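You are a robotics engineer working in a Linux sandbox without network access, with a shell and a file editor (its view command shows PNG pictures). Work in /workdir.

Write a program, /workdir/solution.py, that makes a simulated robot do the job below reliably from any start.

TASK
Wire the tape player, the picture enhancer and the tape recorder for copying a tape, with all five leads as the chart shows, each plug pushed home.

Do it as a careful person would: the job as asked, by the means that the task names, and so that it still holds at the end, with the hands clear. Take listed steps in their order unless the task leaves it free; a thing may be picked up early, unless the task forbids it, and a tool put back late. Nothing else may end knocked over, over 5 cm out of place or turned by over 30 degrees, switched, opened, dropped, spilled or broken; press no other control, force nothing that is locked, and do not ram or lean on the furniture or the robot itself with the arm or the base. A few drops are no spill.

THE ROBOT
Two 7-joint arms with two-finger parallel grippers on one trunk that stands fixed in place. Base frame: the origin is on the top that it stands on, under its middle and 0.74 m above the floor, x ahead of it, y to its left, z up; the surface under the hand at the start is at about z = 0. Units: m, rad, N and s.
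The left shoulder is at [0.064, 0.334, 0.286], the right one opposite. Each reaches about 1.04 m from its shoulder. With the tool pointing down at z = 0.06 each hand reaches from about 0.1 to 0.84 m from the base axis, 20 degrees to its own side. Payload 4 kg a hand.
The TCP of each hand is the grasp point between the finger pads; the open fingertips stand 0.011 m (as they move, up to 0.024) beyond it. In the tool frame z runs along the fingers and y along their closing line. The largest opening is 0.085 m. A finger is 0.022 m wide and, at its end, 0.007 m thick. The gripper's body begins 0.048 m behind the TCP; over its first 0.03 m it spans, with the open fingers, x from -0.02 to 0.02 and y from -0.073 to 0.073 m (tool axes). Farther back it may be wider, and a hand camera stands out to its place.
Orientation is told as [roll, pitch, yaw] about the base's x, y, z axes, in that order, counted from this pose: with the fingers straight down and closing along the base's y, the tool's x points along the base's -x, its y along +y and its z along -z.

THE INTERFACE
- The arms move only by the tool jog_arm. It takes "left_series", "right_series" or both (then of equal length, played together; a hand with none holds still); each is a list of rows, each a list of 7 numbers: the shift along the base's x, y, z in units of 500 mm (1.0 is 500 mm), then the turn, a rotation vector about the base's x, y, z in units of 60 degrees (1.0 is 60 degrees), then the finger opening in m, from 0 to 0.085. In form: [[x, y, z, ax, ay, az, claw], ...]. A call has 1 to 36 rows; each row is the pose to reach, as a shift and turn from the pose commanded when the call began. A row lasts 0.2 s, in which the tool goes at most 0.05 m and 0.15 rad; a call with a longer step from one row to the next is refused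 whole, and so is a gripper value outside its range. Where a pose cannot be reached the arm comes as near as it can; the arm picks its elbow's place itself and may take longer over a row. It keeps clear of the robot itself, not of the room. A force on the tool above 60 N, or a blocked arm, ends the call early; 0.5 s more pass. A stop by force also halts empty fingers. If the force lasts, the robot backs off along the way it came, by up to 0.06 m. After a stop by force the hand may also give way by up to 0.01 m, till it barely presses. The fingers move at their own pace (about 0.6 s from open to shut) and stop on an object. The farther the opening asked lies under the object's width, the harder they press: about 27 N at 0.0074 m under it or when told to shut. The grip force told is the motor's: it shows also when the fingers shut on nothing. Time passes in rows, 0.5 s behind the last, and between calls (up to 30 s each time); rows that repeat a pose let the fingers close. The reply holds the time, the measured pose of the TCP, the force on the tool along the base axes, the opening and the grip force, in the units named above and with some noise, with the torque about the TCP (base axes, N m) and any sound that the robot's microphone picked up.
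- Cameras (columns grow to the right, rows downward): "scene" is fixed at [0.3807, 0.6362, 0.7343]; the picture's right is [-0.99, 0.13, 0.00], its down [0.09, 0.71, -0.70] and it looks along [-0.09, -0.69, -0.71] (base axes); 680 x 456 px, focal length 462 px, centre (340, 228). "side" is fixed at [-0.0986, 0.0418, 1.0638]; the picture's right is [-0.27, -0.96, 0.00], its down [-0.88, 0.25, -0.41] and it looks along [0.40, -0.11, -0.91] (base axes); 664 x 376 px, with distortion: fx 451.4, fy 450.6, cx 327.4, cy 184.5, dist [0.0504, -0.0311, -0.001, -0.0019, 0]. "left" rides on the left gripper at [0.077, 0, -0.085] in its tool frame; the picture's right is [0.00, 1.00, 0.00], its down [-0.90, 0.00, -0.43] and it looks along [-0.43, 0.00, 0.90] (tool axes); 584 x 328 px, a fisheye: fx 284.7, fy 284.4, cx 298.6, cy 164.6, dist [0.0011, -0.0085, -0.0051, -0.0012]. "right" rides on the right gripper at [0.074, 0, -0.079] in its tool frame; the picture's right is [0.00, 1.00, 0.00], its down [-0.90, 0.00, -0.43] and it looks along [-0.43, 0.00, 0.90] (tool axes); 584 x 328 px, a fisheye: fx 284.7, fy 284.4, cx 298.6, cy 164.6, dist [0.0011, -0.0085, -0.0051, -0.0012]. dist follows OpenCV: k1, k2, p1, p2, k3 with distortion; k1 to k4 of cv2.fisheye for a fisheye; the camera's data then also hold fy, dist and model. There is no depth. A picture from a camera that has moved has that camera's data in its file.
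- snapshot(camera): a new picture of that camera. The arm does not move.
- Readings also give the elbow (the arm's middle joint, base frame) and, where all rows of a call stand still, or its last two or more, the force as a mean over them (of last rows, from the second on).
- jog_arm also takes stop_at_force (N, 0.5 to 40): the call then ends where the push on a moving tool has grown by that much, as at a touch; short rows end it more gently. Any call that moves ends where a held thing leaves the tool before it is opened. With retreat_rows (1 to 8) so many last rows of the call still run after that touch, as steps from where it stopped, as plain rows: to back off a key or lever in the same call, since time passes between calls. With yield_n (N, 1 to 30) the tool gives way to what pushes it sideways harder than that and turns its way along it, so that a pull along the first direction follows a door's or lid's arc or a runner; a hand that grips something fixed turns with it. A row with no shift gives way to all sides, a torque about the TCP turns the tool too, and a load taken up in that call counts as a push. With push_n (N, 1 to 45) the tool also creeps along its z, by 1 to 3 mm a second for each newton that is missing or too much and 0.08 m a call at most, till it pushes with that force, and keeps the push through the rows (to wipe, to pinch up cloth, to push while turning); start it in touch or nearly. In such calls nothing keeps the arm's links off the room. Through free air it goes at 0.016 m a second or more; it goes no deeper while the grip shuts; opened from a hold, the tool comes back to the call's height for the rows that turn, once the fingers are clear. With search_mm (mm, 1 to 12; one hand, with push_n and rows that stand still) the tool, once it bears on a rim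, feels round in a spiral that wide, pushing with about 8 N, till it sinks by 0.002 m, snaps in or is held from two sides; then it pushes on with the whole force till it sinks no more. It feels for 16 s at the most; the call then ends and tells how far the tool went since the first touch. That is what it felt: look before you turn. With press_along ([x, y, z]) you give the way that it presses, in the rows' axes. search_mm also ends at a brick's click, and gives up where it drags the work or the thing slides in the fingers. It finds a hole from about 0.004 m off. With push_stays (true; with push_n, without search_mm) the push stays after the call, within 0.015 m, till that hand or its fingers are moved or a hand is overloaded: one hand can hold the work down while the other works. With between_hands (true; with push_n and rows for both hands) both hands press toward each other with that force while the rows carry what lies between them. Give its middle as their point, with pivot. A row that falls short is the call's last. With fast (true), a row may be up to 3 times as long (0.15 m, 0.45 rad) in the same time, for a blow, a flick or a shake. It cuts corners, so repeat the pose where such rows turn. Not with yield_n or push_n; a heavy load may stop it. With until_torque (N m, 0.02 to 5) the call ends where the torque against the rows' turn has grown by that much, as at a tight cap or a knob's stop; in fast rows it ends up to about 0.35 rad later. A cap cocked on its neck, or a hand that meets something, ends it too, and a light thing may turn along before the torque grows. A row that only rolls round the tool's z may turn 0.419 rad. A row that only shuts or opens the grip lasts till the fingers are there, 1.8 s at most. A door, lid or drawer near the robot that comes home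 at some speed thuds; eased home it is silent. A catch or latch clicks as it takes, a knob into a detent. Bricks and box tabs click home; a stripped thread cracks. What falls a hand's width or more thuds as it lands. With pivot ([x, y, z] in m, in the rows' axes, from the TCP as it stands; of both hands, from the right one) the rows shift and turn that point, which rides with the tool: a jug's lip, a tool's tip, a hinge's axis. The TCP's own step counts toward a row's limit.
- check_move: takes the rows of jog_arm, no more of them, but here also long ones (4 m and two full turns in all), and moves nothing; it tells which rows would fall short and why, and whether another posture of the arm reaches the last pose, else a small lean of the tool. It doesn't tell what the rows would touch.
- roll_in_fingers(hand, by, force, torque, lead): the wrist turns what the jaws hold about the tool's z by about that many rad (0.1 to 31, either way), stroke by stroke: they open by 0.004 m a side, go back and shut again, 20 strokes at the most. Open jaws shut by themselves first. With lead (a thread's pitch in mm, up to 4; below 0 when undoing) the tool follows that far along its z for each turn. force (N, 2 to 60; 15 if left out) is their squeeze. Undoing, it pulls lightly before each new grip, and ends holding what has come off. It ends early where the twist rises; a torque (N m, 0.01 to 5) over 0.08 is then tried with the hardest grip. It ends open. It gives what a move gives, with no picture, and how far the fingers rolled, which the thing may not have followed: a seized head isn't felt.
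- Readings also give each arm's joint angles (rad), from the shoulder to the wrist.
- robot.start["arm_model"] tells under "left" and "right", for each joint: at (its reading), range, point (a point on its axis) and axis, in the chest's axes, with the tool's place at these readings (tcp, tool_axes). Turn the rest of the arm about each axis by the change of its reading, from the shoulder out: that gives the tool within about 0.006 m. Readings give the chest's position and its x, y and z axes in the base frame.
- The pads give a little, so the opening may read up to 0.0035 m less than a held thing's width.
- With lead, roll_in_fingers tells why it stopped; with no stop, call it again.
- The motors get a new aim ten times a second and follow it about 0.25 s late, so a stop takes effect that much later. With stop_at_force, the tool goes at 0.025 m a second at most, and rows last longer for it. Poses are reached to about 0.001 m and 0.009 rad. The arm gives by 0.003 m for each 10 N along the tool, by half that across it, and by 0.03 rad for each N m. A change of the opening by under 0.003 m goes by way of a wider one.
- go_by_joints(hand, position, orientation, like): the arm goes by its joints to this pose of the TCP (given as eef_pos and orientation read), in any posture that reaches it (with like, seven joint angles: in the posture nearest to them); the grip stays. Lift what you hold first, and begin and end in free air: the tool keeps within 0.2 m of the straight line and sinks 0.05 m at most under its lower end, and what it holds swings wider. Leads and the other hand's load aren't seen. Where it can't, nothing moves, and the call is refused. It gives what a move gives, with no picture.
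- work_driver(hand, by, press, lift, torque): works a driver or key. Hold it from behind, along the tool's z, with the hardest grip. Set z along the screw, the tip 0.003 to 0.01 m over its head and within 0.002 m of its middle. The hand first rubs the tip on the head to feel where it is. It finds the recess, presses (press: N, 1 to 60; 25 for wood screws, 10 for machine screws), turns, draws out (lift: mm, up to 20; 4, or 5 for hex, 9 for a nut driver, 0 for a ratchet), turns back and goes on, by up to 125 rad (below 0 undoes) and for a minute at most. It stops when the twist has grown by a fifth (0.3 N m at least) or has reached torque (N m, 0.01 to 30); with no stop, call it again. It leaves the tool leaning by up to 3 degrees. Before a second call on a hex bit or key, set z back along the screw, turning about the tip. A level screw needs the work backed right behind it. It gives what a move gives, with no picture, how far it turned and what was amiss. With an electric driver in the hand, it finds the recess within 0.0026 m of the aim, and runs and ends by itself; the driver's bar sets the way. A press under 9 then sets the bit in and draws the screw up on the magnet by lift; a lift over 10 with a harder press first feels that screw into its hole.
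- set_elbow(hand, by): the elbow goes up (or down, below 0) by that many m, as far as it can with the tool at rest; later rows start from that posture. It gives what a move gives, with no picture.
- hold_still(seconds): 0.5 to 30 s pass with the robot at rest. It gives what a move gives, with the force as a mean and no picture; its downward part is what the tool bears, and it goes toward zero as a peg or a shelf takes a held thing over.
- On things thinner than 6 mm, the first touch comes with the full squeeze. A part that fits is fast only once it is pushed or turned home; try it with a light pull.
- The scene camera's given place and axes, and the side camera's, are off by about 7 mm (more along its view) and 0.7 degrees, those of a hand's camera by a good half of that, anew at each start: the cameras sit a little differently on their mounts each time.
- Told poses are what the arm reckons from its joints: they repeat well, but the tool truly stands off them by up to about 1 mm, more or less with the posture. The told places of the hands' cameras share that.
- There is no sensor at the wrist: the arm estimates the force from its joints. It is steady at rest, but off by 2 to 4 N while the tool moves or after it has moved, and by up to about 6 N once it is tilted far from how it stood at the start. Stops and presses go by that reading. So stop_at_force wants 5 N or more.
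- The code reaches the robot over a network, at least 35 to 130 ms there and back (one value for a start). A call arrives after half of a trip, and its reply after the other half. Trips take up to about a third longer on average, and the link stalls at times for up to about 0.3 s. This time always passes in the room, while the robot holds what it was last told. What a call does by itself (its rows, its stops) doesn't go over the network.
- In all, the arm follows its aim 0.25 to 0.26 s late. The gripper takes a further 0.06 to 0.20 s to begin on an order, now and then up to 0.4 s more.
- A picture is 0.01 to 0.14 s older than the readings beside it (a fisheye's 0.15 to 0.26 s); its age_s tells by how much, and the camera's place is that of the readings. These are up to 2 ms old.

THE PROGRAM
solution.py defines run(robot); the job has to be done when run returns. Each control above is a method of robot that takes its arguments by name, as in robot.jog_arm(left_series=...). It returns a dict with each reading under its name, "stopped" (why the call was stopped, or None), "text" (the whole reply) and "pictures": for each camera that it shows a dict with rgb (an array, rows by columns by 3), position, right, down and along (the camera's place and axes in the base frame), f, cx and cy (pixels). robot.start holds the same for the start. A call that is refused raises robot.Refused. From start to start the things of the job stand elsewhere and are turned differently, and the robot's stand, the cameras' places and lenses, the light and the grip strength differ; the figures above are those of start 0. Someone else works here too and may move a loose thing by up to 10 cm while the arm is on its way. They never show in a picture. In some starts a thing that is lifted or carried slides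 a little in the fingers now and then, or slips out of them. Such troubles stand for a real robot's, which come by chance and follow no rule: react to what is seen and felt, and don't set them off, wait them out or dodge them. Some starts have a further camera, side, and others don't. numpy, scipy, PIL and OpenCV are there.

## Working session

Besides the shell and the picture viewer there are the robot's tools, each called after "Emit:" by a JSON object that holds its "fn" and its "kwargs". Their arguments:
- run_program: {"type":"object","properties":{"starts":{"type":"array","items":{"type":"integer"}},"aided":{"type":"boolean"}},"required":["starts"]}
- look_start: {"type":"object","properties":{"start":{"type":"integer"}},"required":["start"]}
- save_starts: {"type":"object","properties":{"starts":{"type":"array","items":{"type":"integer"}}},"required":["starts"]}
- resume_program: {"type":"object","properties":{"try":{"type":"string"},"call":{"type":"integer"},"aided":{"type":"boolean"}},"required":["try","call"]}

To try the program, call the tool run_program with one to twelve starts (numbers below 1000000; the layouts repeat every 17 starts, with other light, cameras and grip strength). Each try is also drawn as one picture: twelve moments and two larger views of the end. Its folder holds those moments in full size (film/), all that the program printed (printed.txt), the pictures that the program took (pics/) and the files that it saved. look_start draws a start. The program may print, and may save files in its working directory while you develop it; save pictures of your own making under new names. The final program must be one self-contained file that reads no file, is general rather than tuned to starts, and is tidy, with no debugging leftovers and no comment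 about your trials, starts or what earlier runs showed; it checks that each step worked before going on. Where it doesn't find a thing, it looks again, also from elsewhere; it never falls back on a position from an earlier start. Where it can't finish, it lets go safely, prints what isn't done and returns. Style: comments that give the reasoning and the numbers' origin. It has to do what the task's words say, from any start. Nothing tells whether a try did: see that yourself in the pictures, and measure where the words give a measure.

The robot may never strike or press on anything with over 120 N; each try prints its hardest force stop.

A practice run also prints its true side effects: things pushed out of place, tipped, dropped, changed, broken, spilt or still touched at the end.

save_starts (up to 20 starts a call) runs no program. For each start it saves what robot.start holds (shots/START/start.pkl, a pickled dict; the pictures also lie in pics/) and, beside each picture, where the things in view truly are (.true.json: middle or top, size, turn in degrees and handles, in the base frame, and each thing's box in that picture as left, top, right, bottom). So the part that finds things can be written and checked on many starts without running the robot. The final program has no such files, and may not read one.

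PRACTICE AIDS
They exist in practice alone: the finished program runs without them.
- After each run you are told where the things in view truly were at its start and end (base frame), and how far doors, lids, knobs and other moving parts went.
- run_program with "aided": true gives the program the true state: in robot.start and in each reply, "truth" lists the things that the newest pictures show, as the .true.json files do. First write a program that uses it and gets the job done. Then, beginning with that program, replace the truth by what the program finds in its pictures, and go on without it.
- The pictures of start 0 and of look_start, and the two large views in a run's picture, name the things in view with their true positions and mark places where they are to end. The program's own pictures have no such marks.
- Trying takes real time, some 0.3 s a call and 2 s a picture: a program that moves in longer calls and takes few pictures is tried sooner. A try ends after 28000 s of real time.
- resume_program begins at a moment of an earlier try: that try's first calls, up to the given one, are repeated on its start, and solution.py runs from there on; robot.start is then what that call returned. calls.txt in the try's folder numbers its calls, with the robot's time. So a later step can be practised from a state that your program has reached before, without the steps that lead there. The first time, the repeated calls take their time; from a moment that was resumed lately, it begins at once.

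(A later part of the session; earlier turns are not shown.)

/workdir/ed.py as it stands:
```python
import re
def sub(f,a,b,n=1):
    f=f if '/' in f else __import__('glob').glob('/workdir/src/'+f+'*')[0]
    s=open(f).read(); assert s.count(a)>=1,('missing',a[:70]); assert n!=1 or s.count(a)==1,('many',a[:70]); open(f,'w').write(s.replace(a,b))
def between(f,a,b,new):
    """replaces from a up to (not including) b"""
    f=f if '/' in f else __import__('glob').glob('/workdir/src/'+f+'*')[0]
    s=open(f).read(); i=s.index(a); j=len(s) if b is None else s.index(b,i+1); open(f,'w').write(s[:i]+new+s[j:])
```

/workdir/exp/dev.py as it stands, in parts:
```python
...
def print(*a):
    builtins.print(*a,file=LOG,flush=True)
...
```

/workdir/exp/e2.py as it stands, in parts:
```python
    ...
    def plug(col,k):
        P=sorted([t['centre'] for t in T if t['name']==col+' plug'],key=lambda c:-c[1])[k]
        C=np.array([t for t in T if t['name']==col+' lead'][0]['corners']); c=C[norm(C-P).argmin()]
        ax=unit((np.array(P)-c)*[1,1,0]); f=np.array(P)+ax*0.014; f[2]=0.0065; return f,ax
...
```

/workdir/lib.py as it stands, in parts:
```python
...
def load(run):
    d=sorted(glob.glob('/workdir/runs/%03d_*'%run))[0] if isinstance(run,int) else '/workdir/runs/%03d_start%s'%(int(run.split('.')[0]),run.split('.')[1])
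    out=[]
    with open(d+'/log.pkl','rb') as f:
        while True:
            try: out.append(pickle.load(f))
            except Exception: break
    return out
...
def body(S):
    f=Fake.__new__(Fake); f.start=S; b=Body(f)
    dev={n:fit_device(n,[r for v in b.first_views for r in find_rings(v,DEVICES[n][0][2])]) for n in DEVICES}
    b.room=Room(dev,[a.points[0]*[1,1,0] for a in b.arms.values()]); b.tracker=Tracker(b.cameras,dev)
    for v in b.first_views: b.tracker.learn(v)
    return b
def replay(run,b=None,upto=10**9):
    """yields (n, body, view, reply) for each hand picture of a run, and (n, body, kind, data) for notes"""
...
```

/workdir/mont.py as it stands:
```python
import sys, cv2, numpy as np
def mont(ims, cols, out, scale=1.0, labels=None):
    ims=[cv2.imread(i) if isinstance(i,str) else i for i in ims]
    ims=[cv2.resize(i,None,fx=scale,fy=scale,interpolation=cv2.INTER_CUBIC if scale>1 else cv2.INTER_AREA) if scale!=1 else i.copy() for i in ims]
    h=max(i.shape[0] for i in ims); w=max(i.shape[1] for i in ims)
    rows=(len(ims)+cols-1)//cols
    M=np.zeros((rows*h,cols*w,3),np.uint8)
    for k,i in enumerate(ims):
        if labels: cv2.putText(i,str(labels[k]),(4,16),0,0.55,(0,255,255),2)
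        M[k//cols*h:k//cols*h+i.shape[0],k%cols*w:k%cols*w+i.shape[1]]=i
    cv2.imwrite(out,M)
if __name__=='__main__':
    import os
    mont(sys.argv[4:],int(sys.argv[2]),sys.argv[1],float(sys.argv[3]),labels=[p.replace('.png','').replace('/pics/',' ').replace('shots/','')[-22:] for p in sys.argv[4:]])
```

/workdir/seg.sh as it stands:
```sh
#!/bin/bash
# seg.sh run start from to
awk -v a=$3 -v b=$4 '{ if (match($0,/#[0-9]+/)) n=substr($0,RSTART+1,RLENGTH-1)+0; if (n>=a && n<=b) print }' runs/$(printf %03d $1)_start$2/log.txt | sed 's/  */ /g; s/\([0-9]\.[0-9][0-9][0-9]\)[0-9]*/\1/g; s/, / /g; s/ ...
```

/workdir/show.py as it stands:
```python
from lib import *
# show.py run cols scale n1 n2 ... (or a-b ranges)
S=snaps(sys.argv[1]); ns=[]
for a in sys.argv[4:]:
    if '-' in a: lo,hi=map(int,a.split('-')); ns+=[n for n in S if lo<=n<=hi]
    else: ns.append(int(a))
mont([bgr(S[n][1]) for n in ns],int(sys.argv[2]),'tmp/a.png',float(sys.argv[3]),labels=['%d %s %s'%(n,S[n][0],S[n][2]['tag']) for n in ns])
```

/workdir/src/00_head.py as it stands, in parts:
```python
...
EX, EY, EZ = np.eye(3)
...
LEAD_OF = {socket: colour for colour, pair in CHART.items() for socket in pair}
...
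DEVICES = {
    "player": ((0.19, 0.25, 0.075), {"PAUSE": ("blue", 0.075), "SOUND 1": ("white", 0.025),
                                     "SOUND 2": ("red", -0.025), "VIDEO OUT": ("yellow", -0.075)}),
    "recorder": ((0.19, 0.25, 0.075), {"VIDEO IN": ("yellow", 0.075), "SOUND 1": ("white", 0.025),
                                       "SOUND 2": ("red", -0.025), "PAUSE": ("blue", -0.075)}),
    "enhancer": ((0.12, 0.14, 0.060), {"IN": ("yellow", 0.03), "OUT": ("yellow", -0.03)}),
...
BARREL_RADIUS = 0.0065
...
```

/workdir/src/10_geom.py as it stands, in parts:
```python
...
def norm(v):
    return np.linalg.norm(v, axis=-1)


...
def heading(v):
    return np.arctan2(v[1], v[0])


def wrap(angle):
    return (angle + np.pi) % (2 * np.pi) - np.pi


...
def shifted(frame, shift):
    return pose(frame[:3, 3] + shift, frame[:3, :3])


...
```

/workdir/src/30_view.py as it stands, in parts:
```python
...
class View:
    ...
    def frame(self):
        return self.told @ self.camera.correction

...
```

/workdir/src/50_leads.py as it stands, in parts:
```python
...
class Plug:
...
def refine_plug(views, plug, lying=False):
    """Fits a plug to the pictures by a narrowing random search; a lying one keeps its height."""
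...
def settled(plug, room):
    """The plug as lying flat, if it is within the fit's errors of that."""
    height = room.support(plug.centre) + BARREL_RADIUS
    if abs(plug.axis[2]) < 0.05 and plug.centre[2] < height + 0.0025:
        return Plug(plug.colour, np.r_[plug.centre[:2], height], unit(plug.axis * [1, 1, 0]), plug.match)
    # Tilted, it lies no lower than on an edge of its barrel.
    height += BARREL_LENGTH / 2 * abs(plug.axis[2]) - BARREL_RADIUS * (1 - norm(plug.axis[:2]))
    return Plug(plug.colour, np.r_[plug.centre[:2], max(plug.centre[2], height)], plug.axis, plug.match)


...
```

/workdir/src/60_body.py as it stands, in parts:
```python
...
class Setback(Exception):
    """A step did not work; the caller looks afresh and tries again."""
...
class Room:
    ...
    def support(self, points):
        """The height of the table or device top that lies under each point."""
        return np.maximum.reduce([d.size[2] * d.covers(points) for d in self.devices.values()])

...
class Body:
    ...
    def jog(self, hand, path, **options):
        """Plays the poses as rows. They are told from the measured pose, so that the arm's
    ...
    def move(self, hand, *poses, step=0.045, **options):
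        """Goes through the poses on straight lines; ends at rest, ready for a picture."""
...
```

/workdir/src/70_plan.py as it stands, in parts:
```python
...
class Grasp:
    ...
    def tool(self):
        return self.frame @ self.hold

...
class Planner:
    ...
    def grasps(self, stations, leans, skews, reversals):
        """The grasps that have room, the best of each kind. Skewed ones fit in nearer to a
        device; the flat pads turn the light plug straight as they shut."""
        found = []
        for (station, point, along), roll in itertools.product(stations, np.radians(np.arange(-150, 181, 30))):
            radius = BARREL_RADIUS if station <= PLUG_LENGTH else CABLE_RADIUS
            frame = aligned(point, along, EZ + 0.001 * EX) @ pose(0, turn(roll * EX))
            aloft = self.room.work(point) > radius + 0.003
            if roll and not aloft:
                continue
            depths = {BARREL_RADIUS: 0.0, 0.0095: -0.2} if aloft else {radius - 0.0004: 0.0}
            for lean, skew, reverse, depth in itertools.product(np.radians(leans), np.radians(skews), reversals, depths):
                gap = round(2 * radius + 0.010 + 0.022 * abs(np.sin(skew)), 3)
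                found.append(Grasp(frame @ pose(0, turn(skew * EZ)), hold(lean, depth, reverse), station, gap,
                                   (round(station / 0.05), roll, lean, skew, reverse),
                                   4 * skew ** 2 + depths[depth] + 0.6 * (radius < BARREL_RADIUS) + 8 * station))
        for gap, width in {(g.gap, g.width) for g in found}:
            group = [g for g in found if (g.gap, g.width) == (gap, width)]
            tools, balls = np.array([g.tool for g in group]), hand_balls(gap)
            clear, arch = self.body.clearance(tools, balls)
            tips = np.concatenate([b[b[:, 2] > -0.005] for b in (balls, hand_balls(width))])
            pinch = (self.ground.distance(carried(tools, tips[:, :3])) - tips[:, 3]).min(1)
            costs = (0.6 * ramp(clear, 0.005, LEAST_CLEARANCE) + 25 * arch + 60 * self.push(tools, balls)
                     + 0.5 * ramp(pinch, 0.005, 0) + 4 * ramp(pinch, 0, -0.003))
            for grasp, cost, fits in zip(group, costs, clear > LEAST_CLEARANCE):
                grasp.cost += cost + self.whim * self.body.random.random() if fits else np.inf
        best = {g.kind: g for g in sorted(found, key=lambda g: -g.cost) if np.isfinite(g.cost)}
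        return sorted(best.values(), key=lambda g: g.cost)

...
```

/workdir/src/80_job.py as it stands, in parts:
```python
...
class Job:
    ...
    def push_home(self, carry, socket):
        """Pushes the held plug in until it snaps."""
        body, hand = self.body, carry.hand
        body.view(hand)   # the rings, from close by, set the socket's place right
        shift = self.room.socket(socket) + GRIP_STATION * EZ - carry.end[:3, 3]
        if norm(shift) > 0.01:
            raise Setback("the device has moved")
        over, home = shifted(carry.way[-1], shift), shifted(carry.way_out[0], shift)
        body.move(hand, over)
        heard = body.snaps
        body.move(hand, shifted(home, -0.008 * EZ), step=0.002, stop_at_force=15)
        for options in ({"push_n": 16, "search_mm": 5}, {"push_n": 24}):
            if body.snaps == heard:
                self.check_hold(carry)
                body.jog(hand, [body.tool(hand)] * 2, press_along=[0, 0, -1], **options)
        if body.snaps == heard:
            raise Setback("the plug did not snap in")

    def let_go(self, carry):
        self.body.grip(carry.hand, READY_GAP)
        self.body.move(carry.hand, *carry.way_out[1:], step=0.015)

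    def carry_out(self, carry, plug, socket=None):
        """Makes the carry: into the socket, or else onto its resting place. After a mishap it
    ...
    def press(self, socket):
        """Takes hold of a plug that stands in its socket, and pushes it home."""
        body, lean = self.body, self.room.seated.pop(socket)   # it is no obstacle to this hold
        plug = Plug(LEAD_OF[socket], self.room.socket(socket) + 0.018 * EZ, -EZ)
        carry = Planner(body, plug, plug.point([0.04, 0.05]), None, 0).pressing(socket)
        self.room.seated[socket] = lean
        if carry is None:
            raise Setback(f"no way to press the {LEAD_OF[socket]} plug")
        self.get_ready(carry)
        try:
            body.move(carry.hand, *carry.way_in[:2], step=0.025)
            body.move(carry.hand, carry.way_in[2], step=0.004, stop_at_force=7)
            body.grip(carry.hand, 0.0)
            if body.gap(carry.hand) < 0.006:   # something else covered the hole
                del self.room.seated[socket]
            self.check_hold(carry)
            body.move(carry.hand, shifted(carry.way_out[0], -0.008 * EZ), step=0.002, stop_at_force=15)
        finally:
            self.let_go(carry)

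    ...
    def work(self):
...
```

```bash
cd /workdir && cat > t2.py <<'E'
from lib import *
import collections
out=collections.defaultdict(list)
for s in (19,21,22,23,24,25,26,27,28,29,31,32):
    L=load('13.%d'%s); sock=None; pend=[]
    for name,n,kw,r in L[1:]:
        if name=='note':
            if kw=='plug': sock=r['socket']
        elif name=='snapshot':
            for p in pend[:]:
                for t in r.get('truth',[]):
                    if t['name']==LEAD_OF[p[0]]+' plug' and norm(np.array(t['centre'][:2])-p[1][:2])<0.03 and t['centre'][2]>0.05:
                        z0=DEVICES[p[0][0]][0][2]+(0.012 if LEAD_OF[p[0]]=='blue' else 0.014)
                        out[round((t['centre'][2]-z0)*1000)].append('%s%.0f'%(p[3],p[2])); pend.remove(p); break
        elif 'snap' in ' '.join(re.findall('heard:.*',r['text'])):
            h='left' if 'left_series' in kw else 'right'
            pend.append((sock,r[h+'_eef_pos'],r[h+'_wrist_force'][2],('T' if r['stopped'] else '')+('P' if 'push_n' in kw else '')+('b' if LEAD_OF[sock]=='blue' else '')))
for k in sorted(out): print(k,len(out[k]),' '.join(sorted(out[k])))
E
python3 t2.py; for a in "24 293 320" "26 249 280" "32 102 130" "31 15 48" "22 184 220"; do set -- $a; echo $a; ./seg.sh 13 $1 $2 $3 'close_views|get_ready|guess|review' | cut -c1-260 | grep -v "^ #.*lay_back"; done
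```

```text
0 96 12 12 12 12 13 14 T-0 T-0 T-0 T-0 T-0 T-1 T-2 T-2 T0 T0 T0 T0 T0 T0 T0 T0 T1 T1 T1 T1 T1 T1 T1 T1 T1 T1 T1 T1 T1 T1 T1 T1 T1 T2 T2 T2 T2 T2 T2 T2 T2 T3 T3 T3 T3 T3 T3 T3 T3 T3 T3 T3 T3 T3 T4 T4 T4 TP-0 TP-1 TP-1 TP1 TP1 TP1 TP2 TP2 TP2 TP2 TP2 TPb1 TPb3 Tb-1 Tb-2 Tb0 Tb0 Tb0 Tb1 Tb1 Tb2 Tb2 Tb2 Tb2 Tb2 Tb2 Tb2 Tb2 Tb2 Tb3 Tb3 Tb4 Tb5
1 22 11 T-2 T-5 T0 T2 T3 TP-0 TP-1 TP-2 TP-2 TP-3 TP-3 TP0 TP1 TP1 TP1 TP1 TP2 TP2 TP2 TP4 Tb-4
2 2 T-4 Tb-6
24 293 320
 #293 carry_out left [0.444 0.420 0.195] F [1.4 1.2 0.2] gap 0.024
== #293 t658 blue ('recorder' 'PAUSE') 1
 guess #293 blue [ 0.244 -0.231 0.006] head -85 match 0.76
 #294 close_views left [0.352 0.328 0.718] F [2.7 1.8 -2.1] gap 0.024
 #295 close_views right [0.255 -0.193 0.114] F [-2.5 -0.6 2.6] gap 0.023
 #296 close_views right [0.255 -0.193 0.114] F [-2.08 -0.1 2.27] gap 0.023
 #298 close_views right [0.244 -0.203 0.109] F [-0.5 0.0 2.7] gap 0.023
 #299 close_views right [0.260 -0.184 0.111] F [-2.3 -0.9 0.1] gap 0.023
 #300 close_views right [0.260 -0.184 0.111] F [-2.14 -0.69 -0.02] gap 0.023
 PLUG #301 [ 0.231 -0.253 0.006] head -86 tilt 0 match 0.81 err [-0.9 1.6 -0.5] yaw -177.0 tilt 90
 SEAT right roll 0 lean 58 skew 0 rev 0 st 0.019 side -75 to [ 0.443 -0.263 0.094] cost 0.90
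 #302 get_ready right [0.226 -0.223 0.072] F [-0.2 0.6 1.9] gap 0.023
 #303 get_ready right [0.230 -0.235 0.076] F [0.2 1.4 0.7] gap 0.023
 #304 take right [0.229 -0.235 0.047] F [-0.3 0.8 3.5] gap 0.023
 #306 take right [0.229 -0.235 0.022] F [-3.7 -1.5 5.0] gap 0.024
 #307 take right [0.229 -0.235 0.022] F [-3.9 -1.53 5.15] gap 0.012
 #308 carry_out right [0.230 -0.235 0.116] F [-0.1 0.8 -0.7] gap 0.012
 #309 carry_out right [0.446 -0.278 0.130] F [-0.3 -1.6 -0.3] gap 0.012
 #311 push_home right [0.448 -0.279 0.132] F [-0.6 -1.9 -1.5] gap 0.012
 #312 push_home right [0.447 -0.279 0.121] F [0.6 0.1 1.5] gap 0.012 TOUCH r11
 #313 push_home right [0.450 -0.280 0.109] F [-0.65 0.15 7.68] gap 0.012 the right tool went since the first touch: [0.003 -0.001 -0.011] stopped in r
 #314 push_home right [0.450 -0.280 0.106] F [-3.42 -1.14 13.18] gap 0.012
Setback: the plug did not snap in.
 REVIEW #318 recorder
 #319 review right [0.428 -0.265 0.316] F [-0.8 0.9 -0.8] gap 0.023
 #320 review right [0.427 -0.265 0.316] F [-0.89 1.26 -0.84] gap 0.023
 seated 9 snaps 9 pops 0
26 249 280
 #249 carry_out left [0.492 0.327 0.196] F [0.7 0.0 -0.2] gap 0.023
== #249 t595 blue ('recorder' 'PAUSE') 1
 guess #249 blue [ 0.246 -0.357 0.006] head -91 match 0.76
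 #250 close_views right [0.238 -0.394 0.100] F [0.4 1.9 -0.9] gap 0.023
 #251 close_views right [0.238 -0.394 0.100] F [0.06 2.38 -0.52] gap 0.023
 #253 close_views go_ right [0.223 -0.421 0.136] F [-0.3 0.9 0.5] gap 0.023
 #254 close_views right [0.223 -0.421 0.136] F [-0.31 0.87 0.35] gap 0.023
 guess #255 blue [ 0.203 -0.432 0.006] head -94 match 0.80
 #256 close_views right [0.215 -0.458 0.106] F [0.6 1.4 -0.1] gap 0.023
 #257 close_views right [0.215 -0.458 0.106] F [0.65 1.42 -0.23] gap 0.023
 #259 close_views right [0.269 -0.430 0.094] F [1.2 0.7 -1.1] gap 0.023
 #260 close_views right [0.268 -0.430 0.094] F [1.28 0.65 -0.98] gap 0.023
 PLUG #261 [ 0.203 -0.431 0.006] head -96 tilt 0 match 0.78 err [ 0.8 1.4 -0.5] yaw 1.0 tilt 90
 SEAT right roll 0 lean 58 skew -12 rev 0 st 0.019 side -120 to [ 0.466 -0.375 0.095] cost 1.53
 #262 get_ready right [0.208 -0.414 0.157] F [1.8 -2.0 -0.6] gap 0.023
 #263 take right [0.207 -0.414 0.047] F [-0.5 -2.5 2.0] gap 0.027
 #265 take right [0.208 -0.414 0.022] F [-1.0 -1.9 2.1] gap 0.027
 #266 take right [0.208 -0.414 0.022] F [-0.79 -1.77 2.09] gap 0.012
 #267 carry_out right [0.208 -0.414 0.175] F [1.3 -2.4 1.0] gap 0.012
 #268 carry_out right [0.457 -0.388 0.131] F [-0.9 1.0 1.1] gap 0.012
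 #270 push_home right [0.457 -0.388 0.131] F [-0.8 1.1 1.0] gap 0.012
 #271 push_home right [0.458 -0.389 0.121] F [0.0 1.7 1.2] gap 0.012 TOUCH r11
 #272 push_home right [0.453 -0.394 0.112] F [-0.25 2.37 7.11] gap 0.012 the right tool went since the first touch: [-0.004 -0.004 -0.008]
 #273 push_home right [0.454 -0.391 0.108] F [2.88 1.53 14.13] gap 0.012
Setback: the plug did not snap in.
 REVIEW #277 recorder
 #278 review right [0.454 -0.376 0.278] F [-2.0 -0.1 -0.4] gap 0.028
 #279 review right [0.454 -0.375 0.278] F [-1.19 0.34 0.07] gap 0.028
 seated 9 snaps 9 pops 0
== #280 t681 blue ('recorder' 'PAUSE') 2
 guess #280 blue [ 0.203 -0.431 0.006] head -96 match 0.80
32 102 130
 #102 carry_out left [0.311 -0.209 0.196] F [-0.1 2.6 -2.0] gap 0.023
== #102 t237 green ('enhancer' 'OUT') 1
 guess #102 green [ 0.241 -0.114 0.006] head 93 match 0.75
 #103 close_views left [0.184 -0.151 0.099] F [0.3 0.4 -0.1] gap 0.023
 #104 close_views left [0.184 -0.151 0.099] F [0.77 0.47 0.07] gap 0.023
 #106 close_views left [0.183 -0.136 0.099] F [1.0 0.8 -0.8] gap 0.023
 #107 close_views left [0.183 -0.136 0.099] F [1.0 0.63 -1.08] gap 0.023
 PLUG #108 [ 0.251 -0.130 0.006] head 101 tilt 0 match 0.83 err [-0.5 0.3 -0.5] yaw -170.0 tilt 90
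 SEAT left roll 0 lean 32 skew 12 rev 0 st 0.019 side 165 to [ 0.421 -0.09 0.08 ] cost 1.78
 #109 get_ready left [0.256 -0.142 0.181] F [-2.0 2.0 -1.7] gap 0.023
 #110 get_ready go_ left [0.255 -0.143 0.181] F [-0.4 2.7 -2.8] gap 0.023
 #111 take left [0.255 -0.142 0.051] F [-0.9 1.1 0.2] gap 0.027
 #113 take left [0.254 -0.143 0.029] F [-2.0 1.8 4.7] gap 0.027
 #114 take left [0.257 -0.143 0.029] F [0.68 2.38 5.08] gap 0.012
 #115 carry_out left [0.253 -0.142 0.098] F [0.1 0.8 -1.0] gap 0.012
 #116 carry_out left [0.401 -0.084 0.108] F [-0.4 1.8 -2.1] gap 0.012
 #118 push_home left [0.402 -0.085 0.107] F [0.9 2.5 -1.6] gap 0.012
 #119 push_home left [0.405 -0.085 0.097] F [-0.6 2.2 -1.7] gap 0.012 TOUCH r12
 #120 push_home left [0.408 -0.086 0.090] F [1.19 2.58 7.33] gap 0.012 the left tool went since the first touch: [0.002 -0.001 -0.006] stopped in row 
 #121 push_home left [0.41 -0.086 0.088] F [-1.18 5.6 10.63] gap 0.012
Setback: the plug did not snap in.
 REVIEW #125 enhancer
 #126 review left [0.360 -0.100 0.626] F [-2.3 0.7 -2.3] gap 0.028
 #127 review left [0.350 0.328 0.719] F [1.0 0.8 -2.3] gap 0.028
 #128 review right [0.395 -0.087 0.307] F [-1.7 -0.6 3.8] gap 0.023
 #129 review right [0.396 -0.087 0.307] F [-1.76 -0.08 4.26] gap 0.023
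 seated 3 snaps 3 pops 0
== #130 t303 green ('enhancer' 'OUT') 2
 guess #130 green [ 0.251 -0.130 0.007] head 101 match 0.80
31 15 48
== #15 t20 yellow ('player' 'VIDEO OUT') 1
 guess #15 yellow [0.313 0.489 0.006] head 85 match 0.60
 #16 close_views left [0.304 0.463 0.113] F [0.9 1.4 -0.8] gap 0.024
 #17 close_views left [0.304 0.463 0.114] F [0.32 1.88 -1.16] gap 0.024
 #19 close_views left [0.289 0.466 0.108] F [0.3 1.3 -1.5] gap 0.024
 #20 close_views left [0.320 0.483 0.114] F [0.1 0.8 -1.1] gap 0.024
 #21 close_views left [0.320 0.482 0.113] F [-0.71 0.72 -1.23] gap 0.024
 PLUG #22 [0.315 0.491 0.009] head 86 tilt 1 match 0.80 err [0.7 0.8 2.7] yaw -1.0 tilt 90
 SEAT right roll 0 lean 58 skew -24 rev 0 st 0.019 side -165 to [0.409 0.242 0.094] cost 3.94
 #23 get_ready left [0.351 0.328 0.719] F [0.3 0.9 1.8] gap 0.024
 #24 get_ready go_ left [0.350 0.328 0.719] F [0.1 1.1 0.7] gap 0.024
 #25 get_ready right [0.311 0.474 0.117] F [0.3 1.1 -2.2] gap 0.023
 #26 take right [0.31 0.476 0.046] F [-0.7 1.1 -1.1] gap 0.031
 #28 take right [0.311 0.476 0.022] F [-1.0 1.7 -1.7] gap 0.031
 #29 take right [0.311 0.476 0.022] F [-1.41 1.52 -1.64] gap 0.012
 #30 carry_out right [0.310 0.476 0.108] F [0.4 1.1 -0.4] gap 0.012
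 #31 carry_out right [0.396 0.238 0.126] F [-0.2 2.6 -1.0] gap 0.012
 #33 push_home right [0.396 0.238 0.126] F [-1.2 3.0 -0.4] gap 0.012
 #34 push_home right [0.397 0.237 0.111] F [-3.0 -3.6 -2.3] gap 0.012 TOUCH r15
 #35 push_home right [0.399 0.238 0.106] F [-1.54 -1.48 5.81] gap 0.012 the right tool went since the first touch: [0.002 0.001 -0.003]
 #36 push_home right [0.399 0.238 0.106] F [-5.33 -5.25 13.59] gap 0.013
Setback: the plug did not snap in.
 REVIEW #40 player
 #41 review right [0.368 0.243 0.549] F [0.4 1.8 -0.4] gap 0.032
 #42 review right [0.351 -0.329 0.719] F [-0.4 1.6 -1.9] gap 0.032
 #43 review left [0.294 0.244 0.289] F [0.4 0.8 0.2] gap 0.024
 #44 review left [0.294 0.243 0.289] F [0.91 0.88 -0.16] gap 0.024
 #46 review left [0.339 0.319 0.293] F [-1.0 0.9 0.4] gap 0.024
 #47 review left [0.339 0.319 0.293] F [-0.85 1.12 -0.11] gap 0.024
 seated 0 snaps 0 pops 0
== #48 t119 yellow ('player' 'VIDEO OUT') 2
 guess #48 yellow [0.315 0.491 0.009] head 86 match 0.80
22 184 220
 #184 carry_out left [0.491 0.251 0.203] F [0.1 0.1 1.9] gap 0.024
== #184 t415 white ('recorder' 'SOUND 1') 1
 guess #184 white [ 0.256 -0.191 0.006] head -120 match 0.60
 #185 close_views right [0.266 -0.195 0.122] F [0.8 0.8 0.6] gap 0.023
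 #186 close_views right [0.267 -0.195 0.122] F [0.14 0.91 0.52] gap 0.023
 #188 close_views right [0.276 -0.175 0.123] F [-0.1 0.8 1.6] gap 0.023
 #189 close_views right [0.276 -0.176 0.123] F [0.11 1.27 1.69] gap 0.023
 guess #190 white [ 0.364 -0.131 0.006] head -178 match 0.57
 #191 close_views right [0.303 -0.125 0.094] F [-0.2 -0.1 1.4] gap 0.023
 #192 close_views go_ right [0.303 -0.125 0.094] F [0.1 2.5 1.7] gap 0.023
 #193 close_views right [0.303 -0.125 0.094] F [0.36 2.46 1.64] gap 0.023
 #195 close_views right [0.335 -0.129 0.163] F [-1.6 0.2 0.7] gap 0.023
 #196 close_views right [0.334 -0.129 0.163] F [-0.65 0.87 0.88] gap 0.023
 PLUG #197 [ 0.37 -0.128 0.018] head -174 tilt -20 match 0.48 err [9. 1.8 4.4] yaw -132.0 tilt 59
 SEAT left roll 0 lean 22 skew 0 rev 0 st 0.019 side 165 to [ 0.453 -0.22 0.095] cost 3.37
 #198 get_ready right [0.352 -0.327 0.718] F [-0.3 0.7 1.5] gap 0.023
 #199 get_ready left [0.444 0.079 0.350] F [0.2 1.2 -0.7] gap 0.024
 #200 get_ready left [0.368 -0.128 0.192] F [-2.5 0.4 1.1] gap 0.024
 #201 take left [0.367 -0.128 0.062] F [2.0 0.1 0.8] gap 0.023
 #203 take left [0.377 -0.127 0.038] F [0.7 -1.8 2.5] gap 0.023
 #204 take left [0.377 -0.127 0.038] F [0.38 -1.53 2.16] gap 0.013
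 #205 carry_out left [0.377 -0.128 0.114] F [1.7 -0.8 0.9] gap 0.013
 #206 carry_out left [0.436 -0.215 0.124] F [3.2 1.3 -0.6] gap 0.013
 #208 push_home left [0.437 -0.215 0.124] F [3.9 0.8 0.1] gap 0.013
 #209 push_home left [0.437 -0.216 0.122] F [3.5 -0.3 1.8] gap 0.012 TOUCH r8
 #210 push_home left [0.431 -0.216 0.117] F [2.54 1.89 8.28] gap 0.012 the left tool went since the first touch: [-0.005 0.000 -0.005] stopped in row 
 #211 push_home left [0.431 -0.216 0.117] F [0.37 3.82 12.3] gap 0.012
Setback: the plug did not snap in.
 REVIEW #215 recorder
 #216 review left [0.351 0.328 0.718] F [4.6 -0.6 0.1] gap 0.023
 #217 review go_ left [0.351 0.329 0.719] F [2.7 1.2 0.3] gap 0.023
 #218 review right [0.330 -0.219 0.293] F [0.5 1.4 2.3] gap 0.023
 #219 review right [0.330 -0.219 0.293] F [0.46 1.06 2.12] gap 0.023
 seated 5 snaps 5 pops 0
== #220 t502 white ('recorder' 'SOUND 1') 2
 guess #220 white [ 0.37 -0.128 0.018] head -174 match 0.80
```

```bash
cd /workdir && python3 sm.py 12 | cut -c1-170 | head -50; ./seg.sh 13 28 14 62 'get_ready|review' | cut -c1-150 | grep -v close_views
```

```text
START 0
  #15 green r1 (374 -510 6) h-71 t0 SHIFT r r0 l0 k0 st13>(239 -591 8) s-158 c0.7 !lead is caught.
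  #33 green r2 (365 -514 8) h-77 t-4 g3 SHIFT r r0 l0 k0 st19>(484 -630 8) s-67 c0.8 !lead is caught.
  #65 green r3 (356 -517 8) h-81 t-4 g3 SHIFT r r0 l0 k0 st19>(225 -607 8) s-135 c0.7 !lead is caught.
  #96 green e1 (270 -187 6) h107 t0 FREE l r0 l-25 k0 st19>(128 -213 8) s133 c1.6 !arm has no room for that mov
  #107 green r4 (352 -518 9) h-81 t-7 !no way to take green plug wh
  #113 green e2 (270 -187 6) h107 t0 SHIFT r r0 l-25 k0 st13>(243 -133 8) s135 c0.4 !lead is caught.
  #132 green r5 (350 -518 8) h-81 t-7 FREE l r0 l-25 k0 st19>(131 -212 8) s133 c1.0 !arm has no room for that mov
  #149 green e3 (269 -187 6) h107 t0 SHIFT r r0 l-25 k0 st7>(240 -141 8) s112 c0.3 !lead is caught.
  #168 green r6 (348 -518 8) h-81 t-6 FREE l r0 l-25 k0 st62>(138 -205 4) s133 c0.8
  #201 green r7 (334 -471 11) h-93 t21 !no way to take green plug wh
  #210 green e4 (145 -211 6) h96 t0 SHIFT l r0 l-25 k-25 st62>(-22 -198 8) s180 c3.8 !lead is caught.
  #237 green r8 (327 -469 9) h-91 t11 FREE l r0 l-25 k0 st38>(108 -200 8) s141 c0.3 !arm has no room for that mov
  #255 green e5 (148 -210 6) h84 t0 SHIFT l r0 l-25 k0 st74>(-20 -183 8) s180 c2.1 !lead is caught.
START 3
  #15 green r1 (450 -545 6) h-71 t0 SHIFT r r0 l0 k0 st7>(563 -574 8) s-23 c0.6
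  #55 green e1 (378 -290 9) h-16 t-7 SEAT l r0 l42 k0 s135 c0.9 !plug is not where it was mea
START 13
  #14 white r1 (423 -429 10) h-77 t4 SHIFT r r0 l0 k0 st7>(355 -503 8) s-90 c0.5 !lead is caught.
  #33 white r2 (421 -437 6) h-88 t0 g3 SHIFT r r0 l0 k0 st7>(324 -495 8) s-113 c0.5 !lead is caught.
  #64 white r3 (423 -441 6) h-89 t0 g3 SHIFT r r0 l0 k0 st19>(353 -449 8) s-67 c0.7 !lead is caught.
  #95 white p1 (290 204 6) h100 t0 g3 SEAT l r0 l50 k0 s60 c0.6 !lead is caught.
  #128 white r4 (429 -444 6) h-87 t0 g3 SHIFT r r0 l0 k0 st13>(362 -511 8) s-90 c0.7 !lead is caught.
  #157 white p2 (293 200 6) h101 t0 g3 SEAT l r0 l58 k0 s60 c0.9 !lead is caught.
  #187 white r5 (429 -444 6) h-93 t0 g3 SHIFT r r0 l25 k0 st7>(263 -449 8) s-135 c2.1 !lead is caught.
  #216 white p3 (293 203 6) h100 t0 g3 SEAT l r0 l50 k0 s60 c0.4 !lead is caught.
  #246 white r6 (416 -448 9) h-88 t-8 g3 SHIFT r r0 l25 k-25 st19>(297 -455 11) s-113 c2.3 !lead is caught.
  #277 white p4 (291 197 6) h99 t0 FREE r r0 l0 k0 st19>(338 -474 13) s-128 c1.4
START 16
  #14 white r1 (392 -213 9) h-95 t2 !no way to take white plug wh
  #20 white r2 (392 -212 10) h-95 t2 !no way to take white plug wh
  #26 white r3 (392 -212 9) h-95 t2 !no way to take white plug wh
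  #32 white p1 (447 451 6) h85 t0 SEAT l r0 l22 k0 s75 c1.2 !lead is caught.
  #52 white r4 (392 -212 10) h-94 t1 FREE l r0 l-25 k0 st38>(307 506 8) s131 c-1.7
  #81 white r5 (394 -197 10) h-97 t3 !no way to take white plug wh
  #91 white p2 (354 438 9) h129 t-9 SEAT l r0 l32 k0 s90 c0.9 !lead is caught.
  #110 white r6 (394 -197 6) h-95 t0 FREE l r0 l-25 k0 st38>(266 510 15) s134 c-1.5
  #138 white r7 (394 -196 10) h-95 t0 SHIFT l r0 l0 k0 st98>(359 -118 8) s-113 c3.0 !lead is caught.
  #161 white p3 (330 424 8) h137 t-6 FREE l r0 l0 k0 st38>(311 440 13) s137 c0.6
  #186 white p4 (345 439 8) h115 t-7 SHIFT l r0 l25 k0 st13>(291 506 8) s135 c0.3 !lead is caught.
  #209 white r8 (390 -204 9) h-91 t3 g3 !no way to take white plug wh
  #232 white p5 (343 438 9) h118 t-4 SEAT l r0 l22 k0 s90 c1.1 !lead is caught.
  #248 white r9 (390 -207 10) h-90 t2 g3 !no way to take white plug wh
  #266 white p6 (318 414 9) h141 t-10 SEAT l r0 l50 k24 s60 c1.5 !lead is caught.
  #282 white r10 (388 -203 10) h-100 t0 g3 !no way to take white plug wh
== #14 t16 yellow ('player' 'VIDEO OUT') 1
 guess #14 yellow [0.367 0.383 0.006] head 91 match 0.58
 PLUG #20 [0.362 0.386 0.010] head 92 tilt 0 match 0.73 err [-0.3 3. 3.6] yaw 6.0 tilt 90
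 SEAT right roll 0 lean 58 skew -24 rev 0 st 0.019 side 135 to [0.461 0.151 0.094] cost 1.95
 #21 get_ready left [0.351 0.329 0.719] F [-2.1 1.9 0.0] gap 0.024
 #22 get_ready go_ left [0.351 0.328 0.718] F [-2.0 2.7 -0.2] gap 0.024
 #23 get_ready right [0.360 0.368 0.120] F [3.7 -2.2 1.1] gap 0.024
 #24 get_ready go_ right [0.358 0.368 0.121] F [3.9 -2.9 1.1] gap 0.024
 #25 take right [0.358 0.368 0.050] F [5.7 -0.4 0.2] gap 0.032
 #27 take right [0.358 0.368 0.026] F [3.6 -1.5 2.0] gap 0.032
 #28 take right [0.359 0.368 0.027] F [3.57 -1.88 2.81] gap 0.012
 #29 carry_out right [0.358 0.369 0.111] F [4.1 -1.1 -2.4] gap 0.012
 #30 carry_out right [0.450 0.161 0.128] F [0.4 2.0 0.2] gap 0.012
 #32 push_home right [0.449 0.161 0.127] F [0.3 1.5 -0.4] gap 0.012
 #33 push_home right [0.448 0.161 0.112] F [-0.2 -0.3 2.6] gap 0.012 TOUCH r14
 #34 push_home right [0.445 0.156 0.104] F [-0.28 0.91 8.4] gap 0.0 the right tool went since the first touch: [-0.003 -0.004 -0.008] stopped in row 2
 #35 lay_back right [0.445 0.156 0.104] F [-1.12 0.88 0.22] gap 0.032
 #36 lay_back right [0.445 0.156 0.155] F [0.4 2.5 1.1] gap 0.032
Setback: the fingers 0.0 mm apart do not hold the lead as they should.
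 REVIEW #36 player
 #37 review right [0.352 -0.327 0.718] F [2.3 -1.1 1.5] gap 0.032
 #38 review left [0.443 0.152 0.316] F [-0.8 0.1 -0.5] gap 0.024
 #39 review left [0.442 0.151 0.315] F [-0.68 0.25 -0.69] gap 0.024
 #41 review go_ left [0.497 0.204 0.225] F [0.6 -0.1 0.9] gap 0.024
 #42 review left [0.497 0.204 0.225] F [0.61 -0.11 0.87] gap 0.024
 seated 0 snaps 0 pops 0
== #43 t88 yellow ('player' 'VIDEO OUT') 2
 #44 survey left [0.396 0.186 0.270] F [1.0 -0.1 -0.3] gap 0.024
 #45 survey left [0.396 0.186 0.270] F [0.77 -0.58 -0.35] gap 0.024
 guess #46 yellow [0.384 0.041 0.006] head -88 match 0.65
 PLUG #52 [ 0.377 -0.019 0.006] head -112 tilt 0 match 0.69 err [ 0.2 -1.2 -0.5] yaw 158.0 tilt 90
 SHIFT left roll 0 lean -25 skew 0 rev 0 st 0.007 side -135 to [0.238 0.044 0.008] cost 0.48
 #53 get_ready right [0.350 -0.329 0.718] F [3.0 -1.2 2.3] gap 0.032
 #54 get_ready left [0.372 -0.029 0.101] F [-1.5 1.1 0.3] gap 0.024
 #55 take left [0.372 -0.030 0.051] F [-2.6 1.8 0.5] gap 0.022
 #57 take left [0.373 -0.028 0.026] F [-1.5 2.2 0.0] gap 0.022
 #58 take left [0.373 -0.029 0.027] F [-1.74 2.09 0.27] gap 0.013
 #59 carry_out left [0.372 -0.029 0.051] F [-2.2 0.9 -1.3] gap 0.013
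 #60 carry_out left [0.234 0.041 0.047] F [-1.3 1.7 -0.1] gap 0.012
 #61 carry_out left [0.234 0.039 0.028] F [-1.6 1.2 0.0] gap 0.012
 #62 carry_out left [0.234 0.039 0.028] F [-1.58 1.24 -0.09] gap 0.023
```

```bash
cd /workdir && cat > t3.py <<'E'
from lib import *
for s in map(int,sys.argv[1:]):
    V=[]; o=[]
    for n,b,v,r in replay('13.%d'%s,upto=330):
        if isinstance(v,View): V=V[-1:]+[v]
        elif v=='plug':
            p=Plug(**r['plug']); T=[t for t in V[-1].truth if t['name']==p.colour+' plug']
            if not T: continue
            t=min(T,key=lambda t:norm(t['centre']-p.centre)); q=refine_plug(V,p)
            if t['centre'][2]<0.0075 and norm(t['centre']-p.centre)<0.01:
                yaw=np.degrees(wrap(heading(V[0].frame[:3,0])-heading(V[1].frame[:3,0])))
                o.append('%s%.1f/%d(%d)'%(p.colour[0],(q.centre[2]-.0065)*1000,np.degrees(q.axis[2]),abs(yaw)))
    print(s,*o,flush=True)
E
export OMP_NUM_THREADS=1 OPENBLAS_NUM_THREADS=1; (python3 t3.py 19 21 22 23 24 25 & python3 t3.py 26 27 28 29 31 32; wait)
```

```text
26 y3.4/5(29) y1.2/2(90) g0.8/2(90) r0.0/1(149) w0.9/-1(90) w1.3/1(90) r0.2/2(119) b-0.1/0(59) b0.3/0(89) b-0.3/0(150)
19 y1.2/1(30) y0.7/1(0) g0.5/1(149) r0.5/1(30) w0.7/1(90) w2.4/1(120) r0.1/0(150) b0.1/2(119) b0.3/0(89) b-0.0/-1(179) b-0.8/0(179)
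21 y1.3/1(60) y-0.2/1(29) g-0.3/0(89) g0.5/-5(120) g-0.3/0(120) r0.2/1(120) w0.7/1(59) w0.8/1(150) r0.4/-3(60) b0.0/0(120) b0.4/2(150)
27 y-0.4/0(89) y2.3/1(120) y0.8/1(29) g-0.3/0(89) r0.2/0(90) w2.2/0(90) w0.5/1(120) w1.5/2(90) w1.0/-1(119) r0.2/2(150) b-0.2/1(150)
22 y2.4/1(90) y2.1/1(90) y0.7/0(59) g0.3/0(149) g1.0/2(149) g0.9/0(119) g0.8/0(120) r0.9/2(119) w1.0/0(90) w1.8/0(59) w0.8/1(89) w1.4/0(0)
28 y4.2/0(90) y0.4/1(90) y-0.1/1(60) y10.0/-39(59) y5.8/8(90) y-0.6/-30(30) g0.1/0(150)
23 y0.1/1(60) g0.4/1(119) g1.4/-2(119) g0.5/0(89) g0.9/1(89) r0.0/1(59) w0.7/1(89) w2.3/4(150) r1.2/2(120) b-0.7/0(149) b0.4/0(120)
29 y0.8/0(59) g1.4/1(150) g1.5/0(149) r0.6/1(90) w1.2/0(149) w1.5/0(59) r1.5/3(150) b0.6/1(60) b0.8/0(89) b1.1/0(60)
24 y1.1/3(59) g0.1/1(119) g-0.4/0(89) r0.9/0(119) r0.9/1(120) w2.5/1(90) w1.4/2(149) r1.7/1(179) b0.4/1(89) b0.5/1(119) b0.7/0(120)
31 y3.1/0(179) y1.4/1(179) y0.9/1(0) g1.5/0(90) g0.3/0(119) r1.5/1(179) w3.7/0(120) w1.6/1(149) r3.0/1(89) b1.6/1(0) b0.3/0(59)
25 y2.4/0(119) y2.9/-2(89) g1.4/0(90) g0.8/1(90) g0.6/0(90) g0.6/0(60) r0.7/0(119) w1.7/0(120) w1.8/2(90) r-0.7/0(119) r1.5/1(179) b0.1/0(120) b1.0/1(90)
32 y1.3/0(60) y1.6/0(30) g-0.2/-1(60) g-0.3/-1(60) g0.6/2(119) g0.7/3(119) r1.1/2(29) r0.8/3(120) w2.5/10(119) w0.1/0(179) w1.2/3(119) r-0.5/-1(150) b0.0/1(150) b-0.3/0(150)
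```

```bash
cd /workdir && python3 - <<'E'
from ed import *
sub('50','''    height = room.support(plug.centre) + BARREL_RADIUS
    if abs(plug.axis[2]) < 0.05 and plug.centre[2] < height + 0.0025:
''','''    height = room.support(plug.centre) + BARREL_RADIUS
    measured = plug.centre[2] - 0.001   # its underside is in shade, so it seems that much higher
    if abs(plug.axis[2]) < 0.06 and measured < height + 0.003:
''')
sub('50','max(plug.centre[2], height)]','max(measured, height)]')
sub('70','''            aloft = self.room.work(point) > radius + 0.003
            if roll and not aloft:
                continue
            depths = {BARREL_RADIUS: 0.0, 0.0095: -0.2} if aloft else {radius - 0.0004: 0.0}
''','''            raised = self.room.work(point) - radius
            if roll and raised < 0.003:
                continue
            # The deeper the hold, the less an error of the height matters.
            depths = {radius - 0.0004: 0.0} if raised < 0.001 else {0.006: 0.3, 0.008: 0.0, 0.0095: -0.2}
''')
sub('80','''            raise Setback("the plug did not snap in")
''','''            raise Setback("the plug did not snap in")
        self.bear_down(hand)

    def bear_down(self, hand):
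        """After a stop the hand gives way, which draws a plug up to 2 mm back out of its seat."""
        self.body.jog(hand, [self.body.tool(hand)] * 2, press_along=[0, 0, -1], push_n=18)
''')
sub('80','''            body.move(carry.hand, shifted(carry.way_out[0], -0.008 * EZ), step=0.002, stop_at_force=15)
        finally:''','''            self.bear_down(carry.hand)
        finally:''')
E
python3 show.py 13.28 3 0.75 103-150
```

```text
(no output)
```

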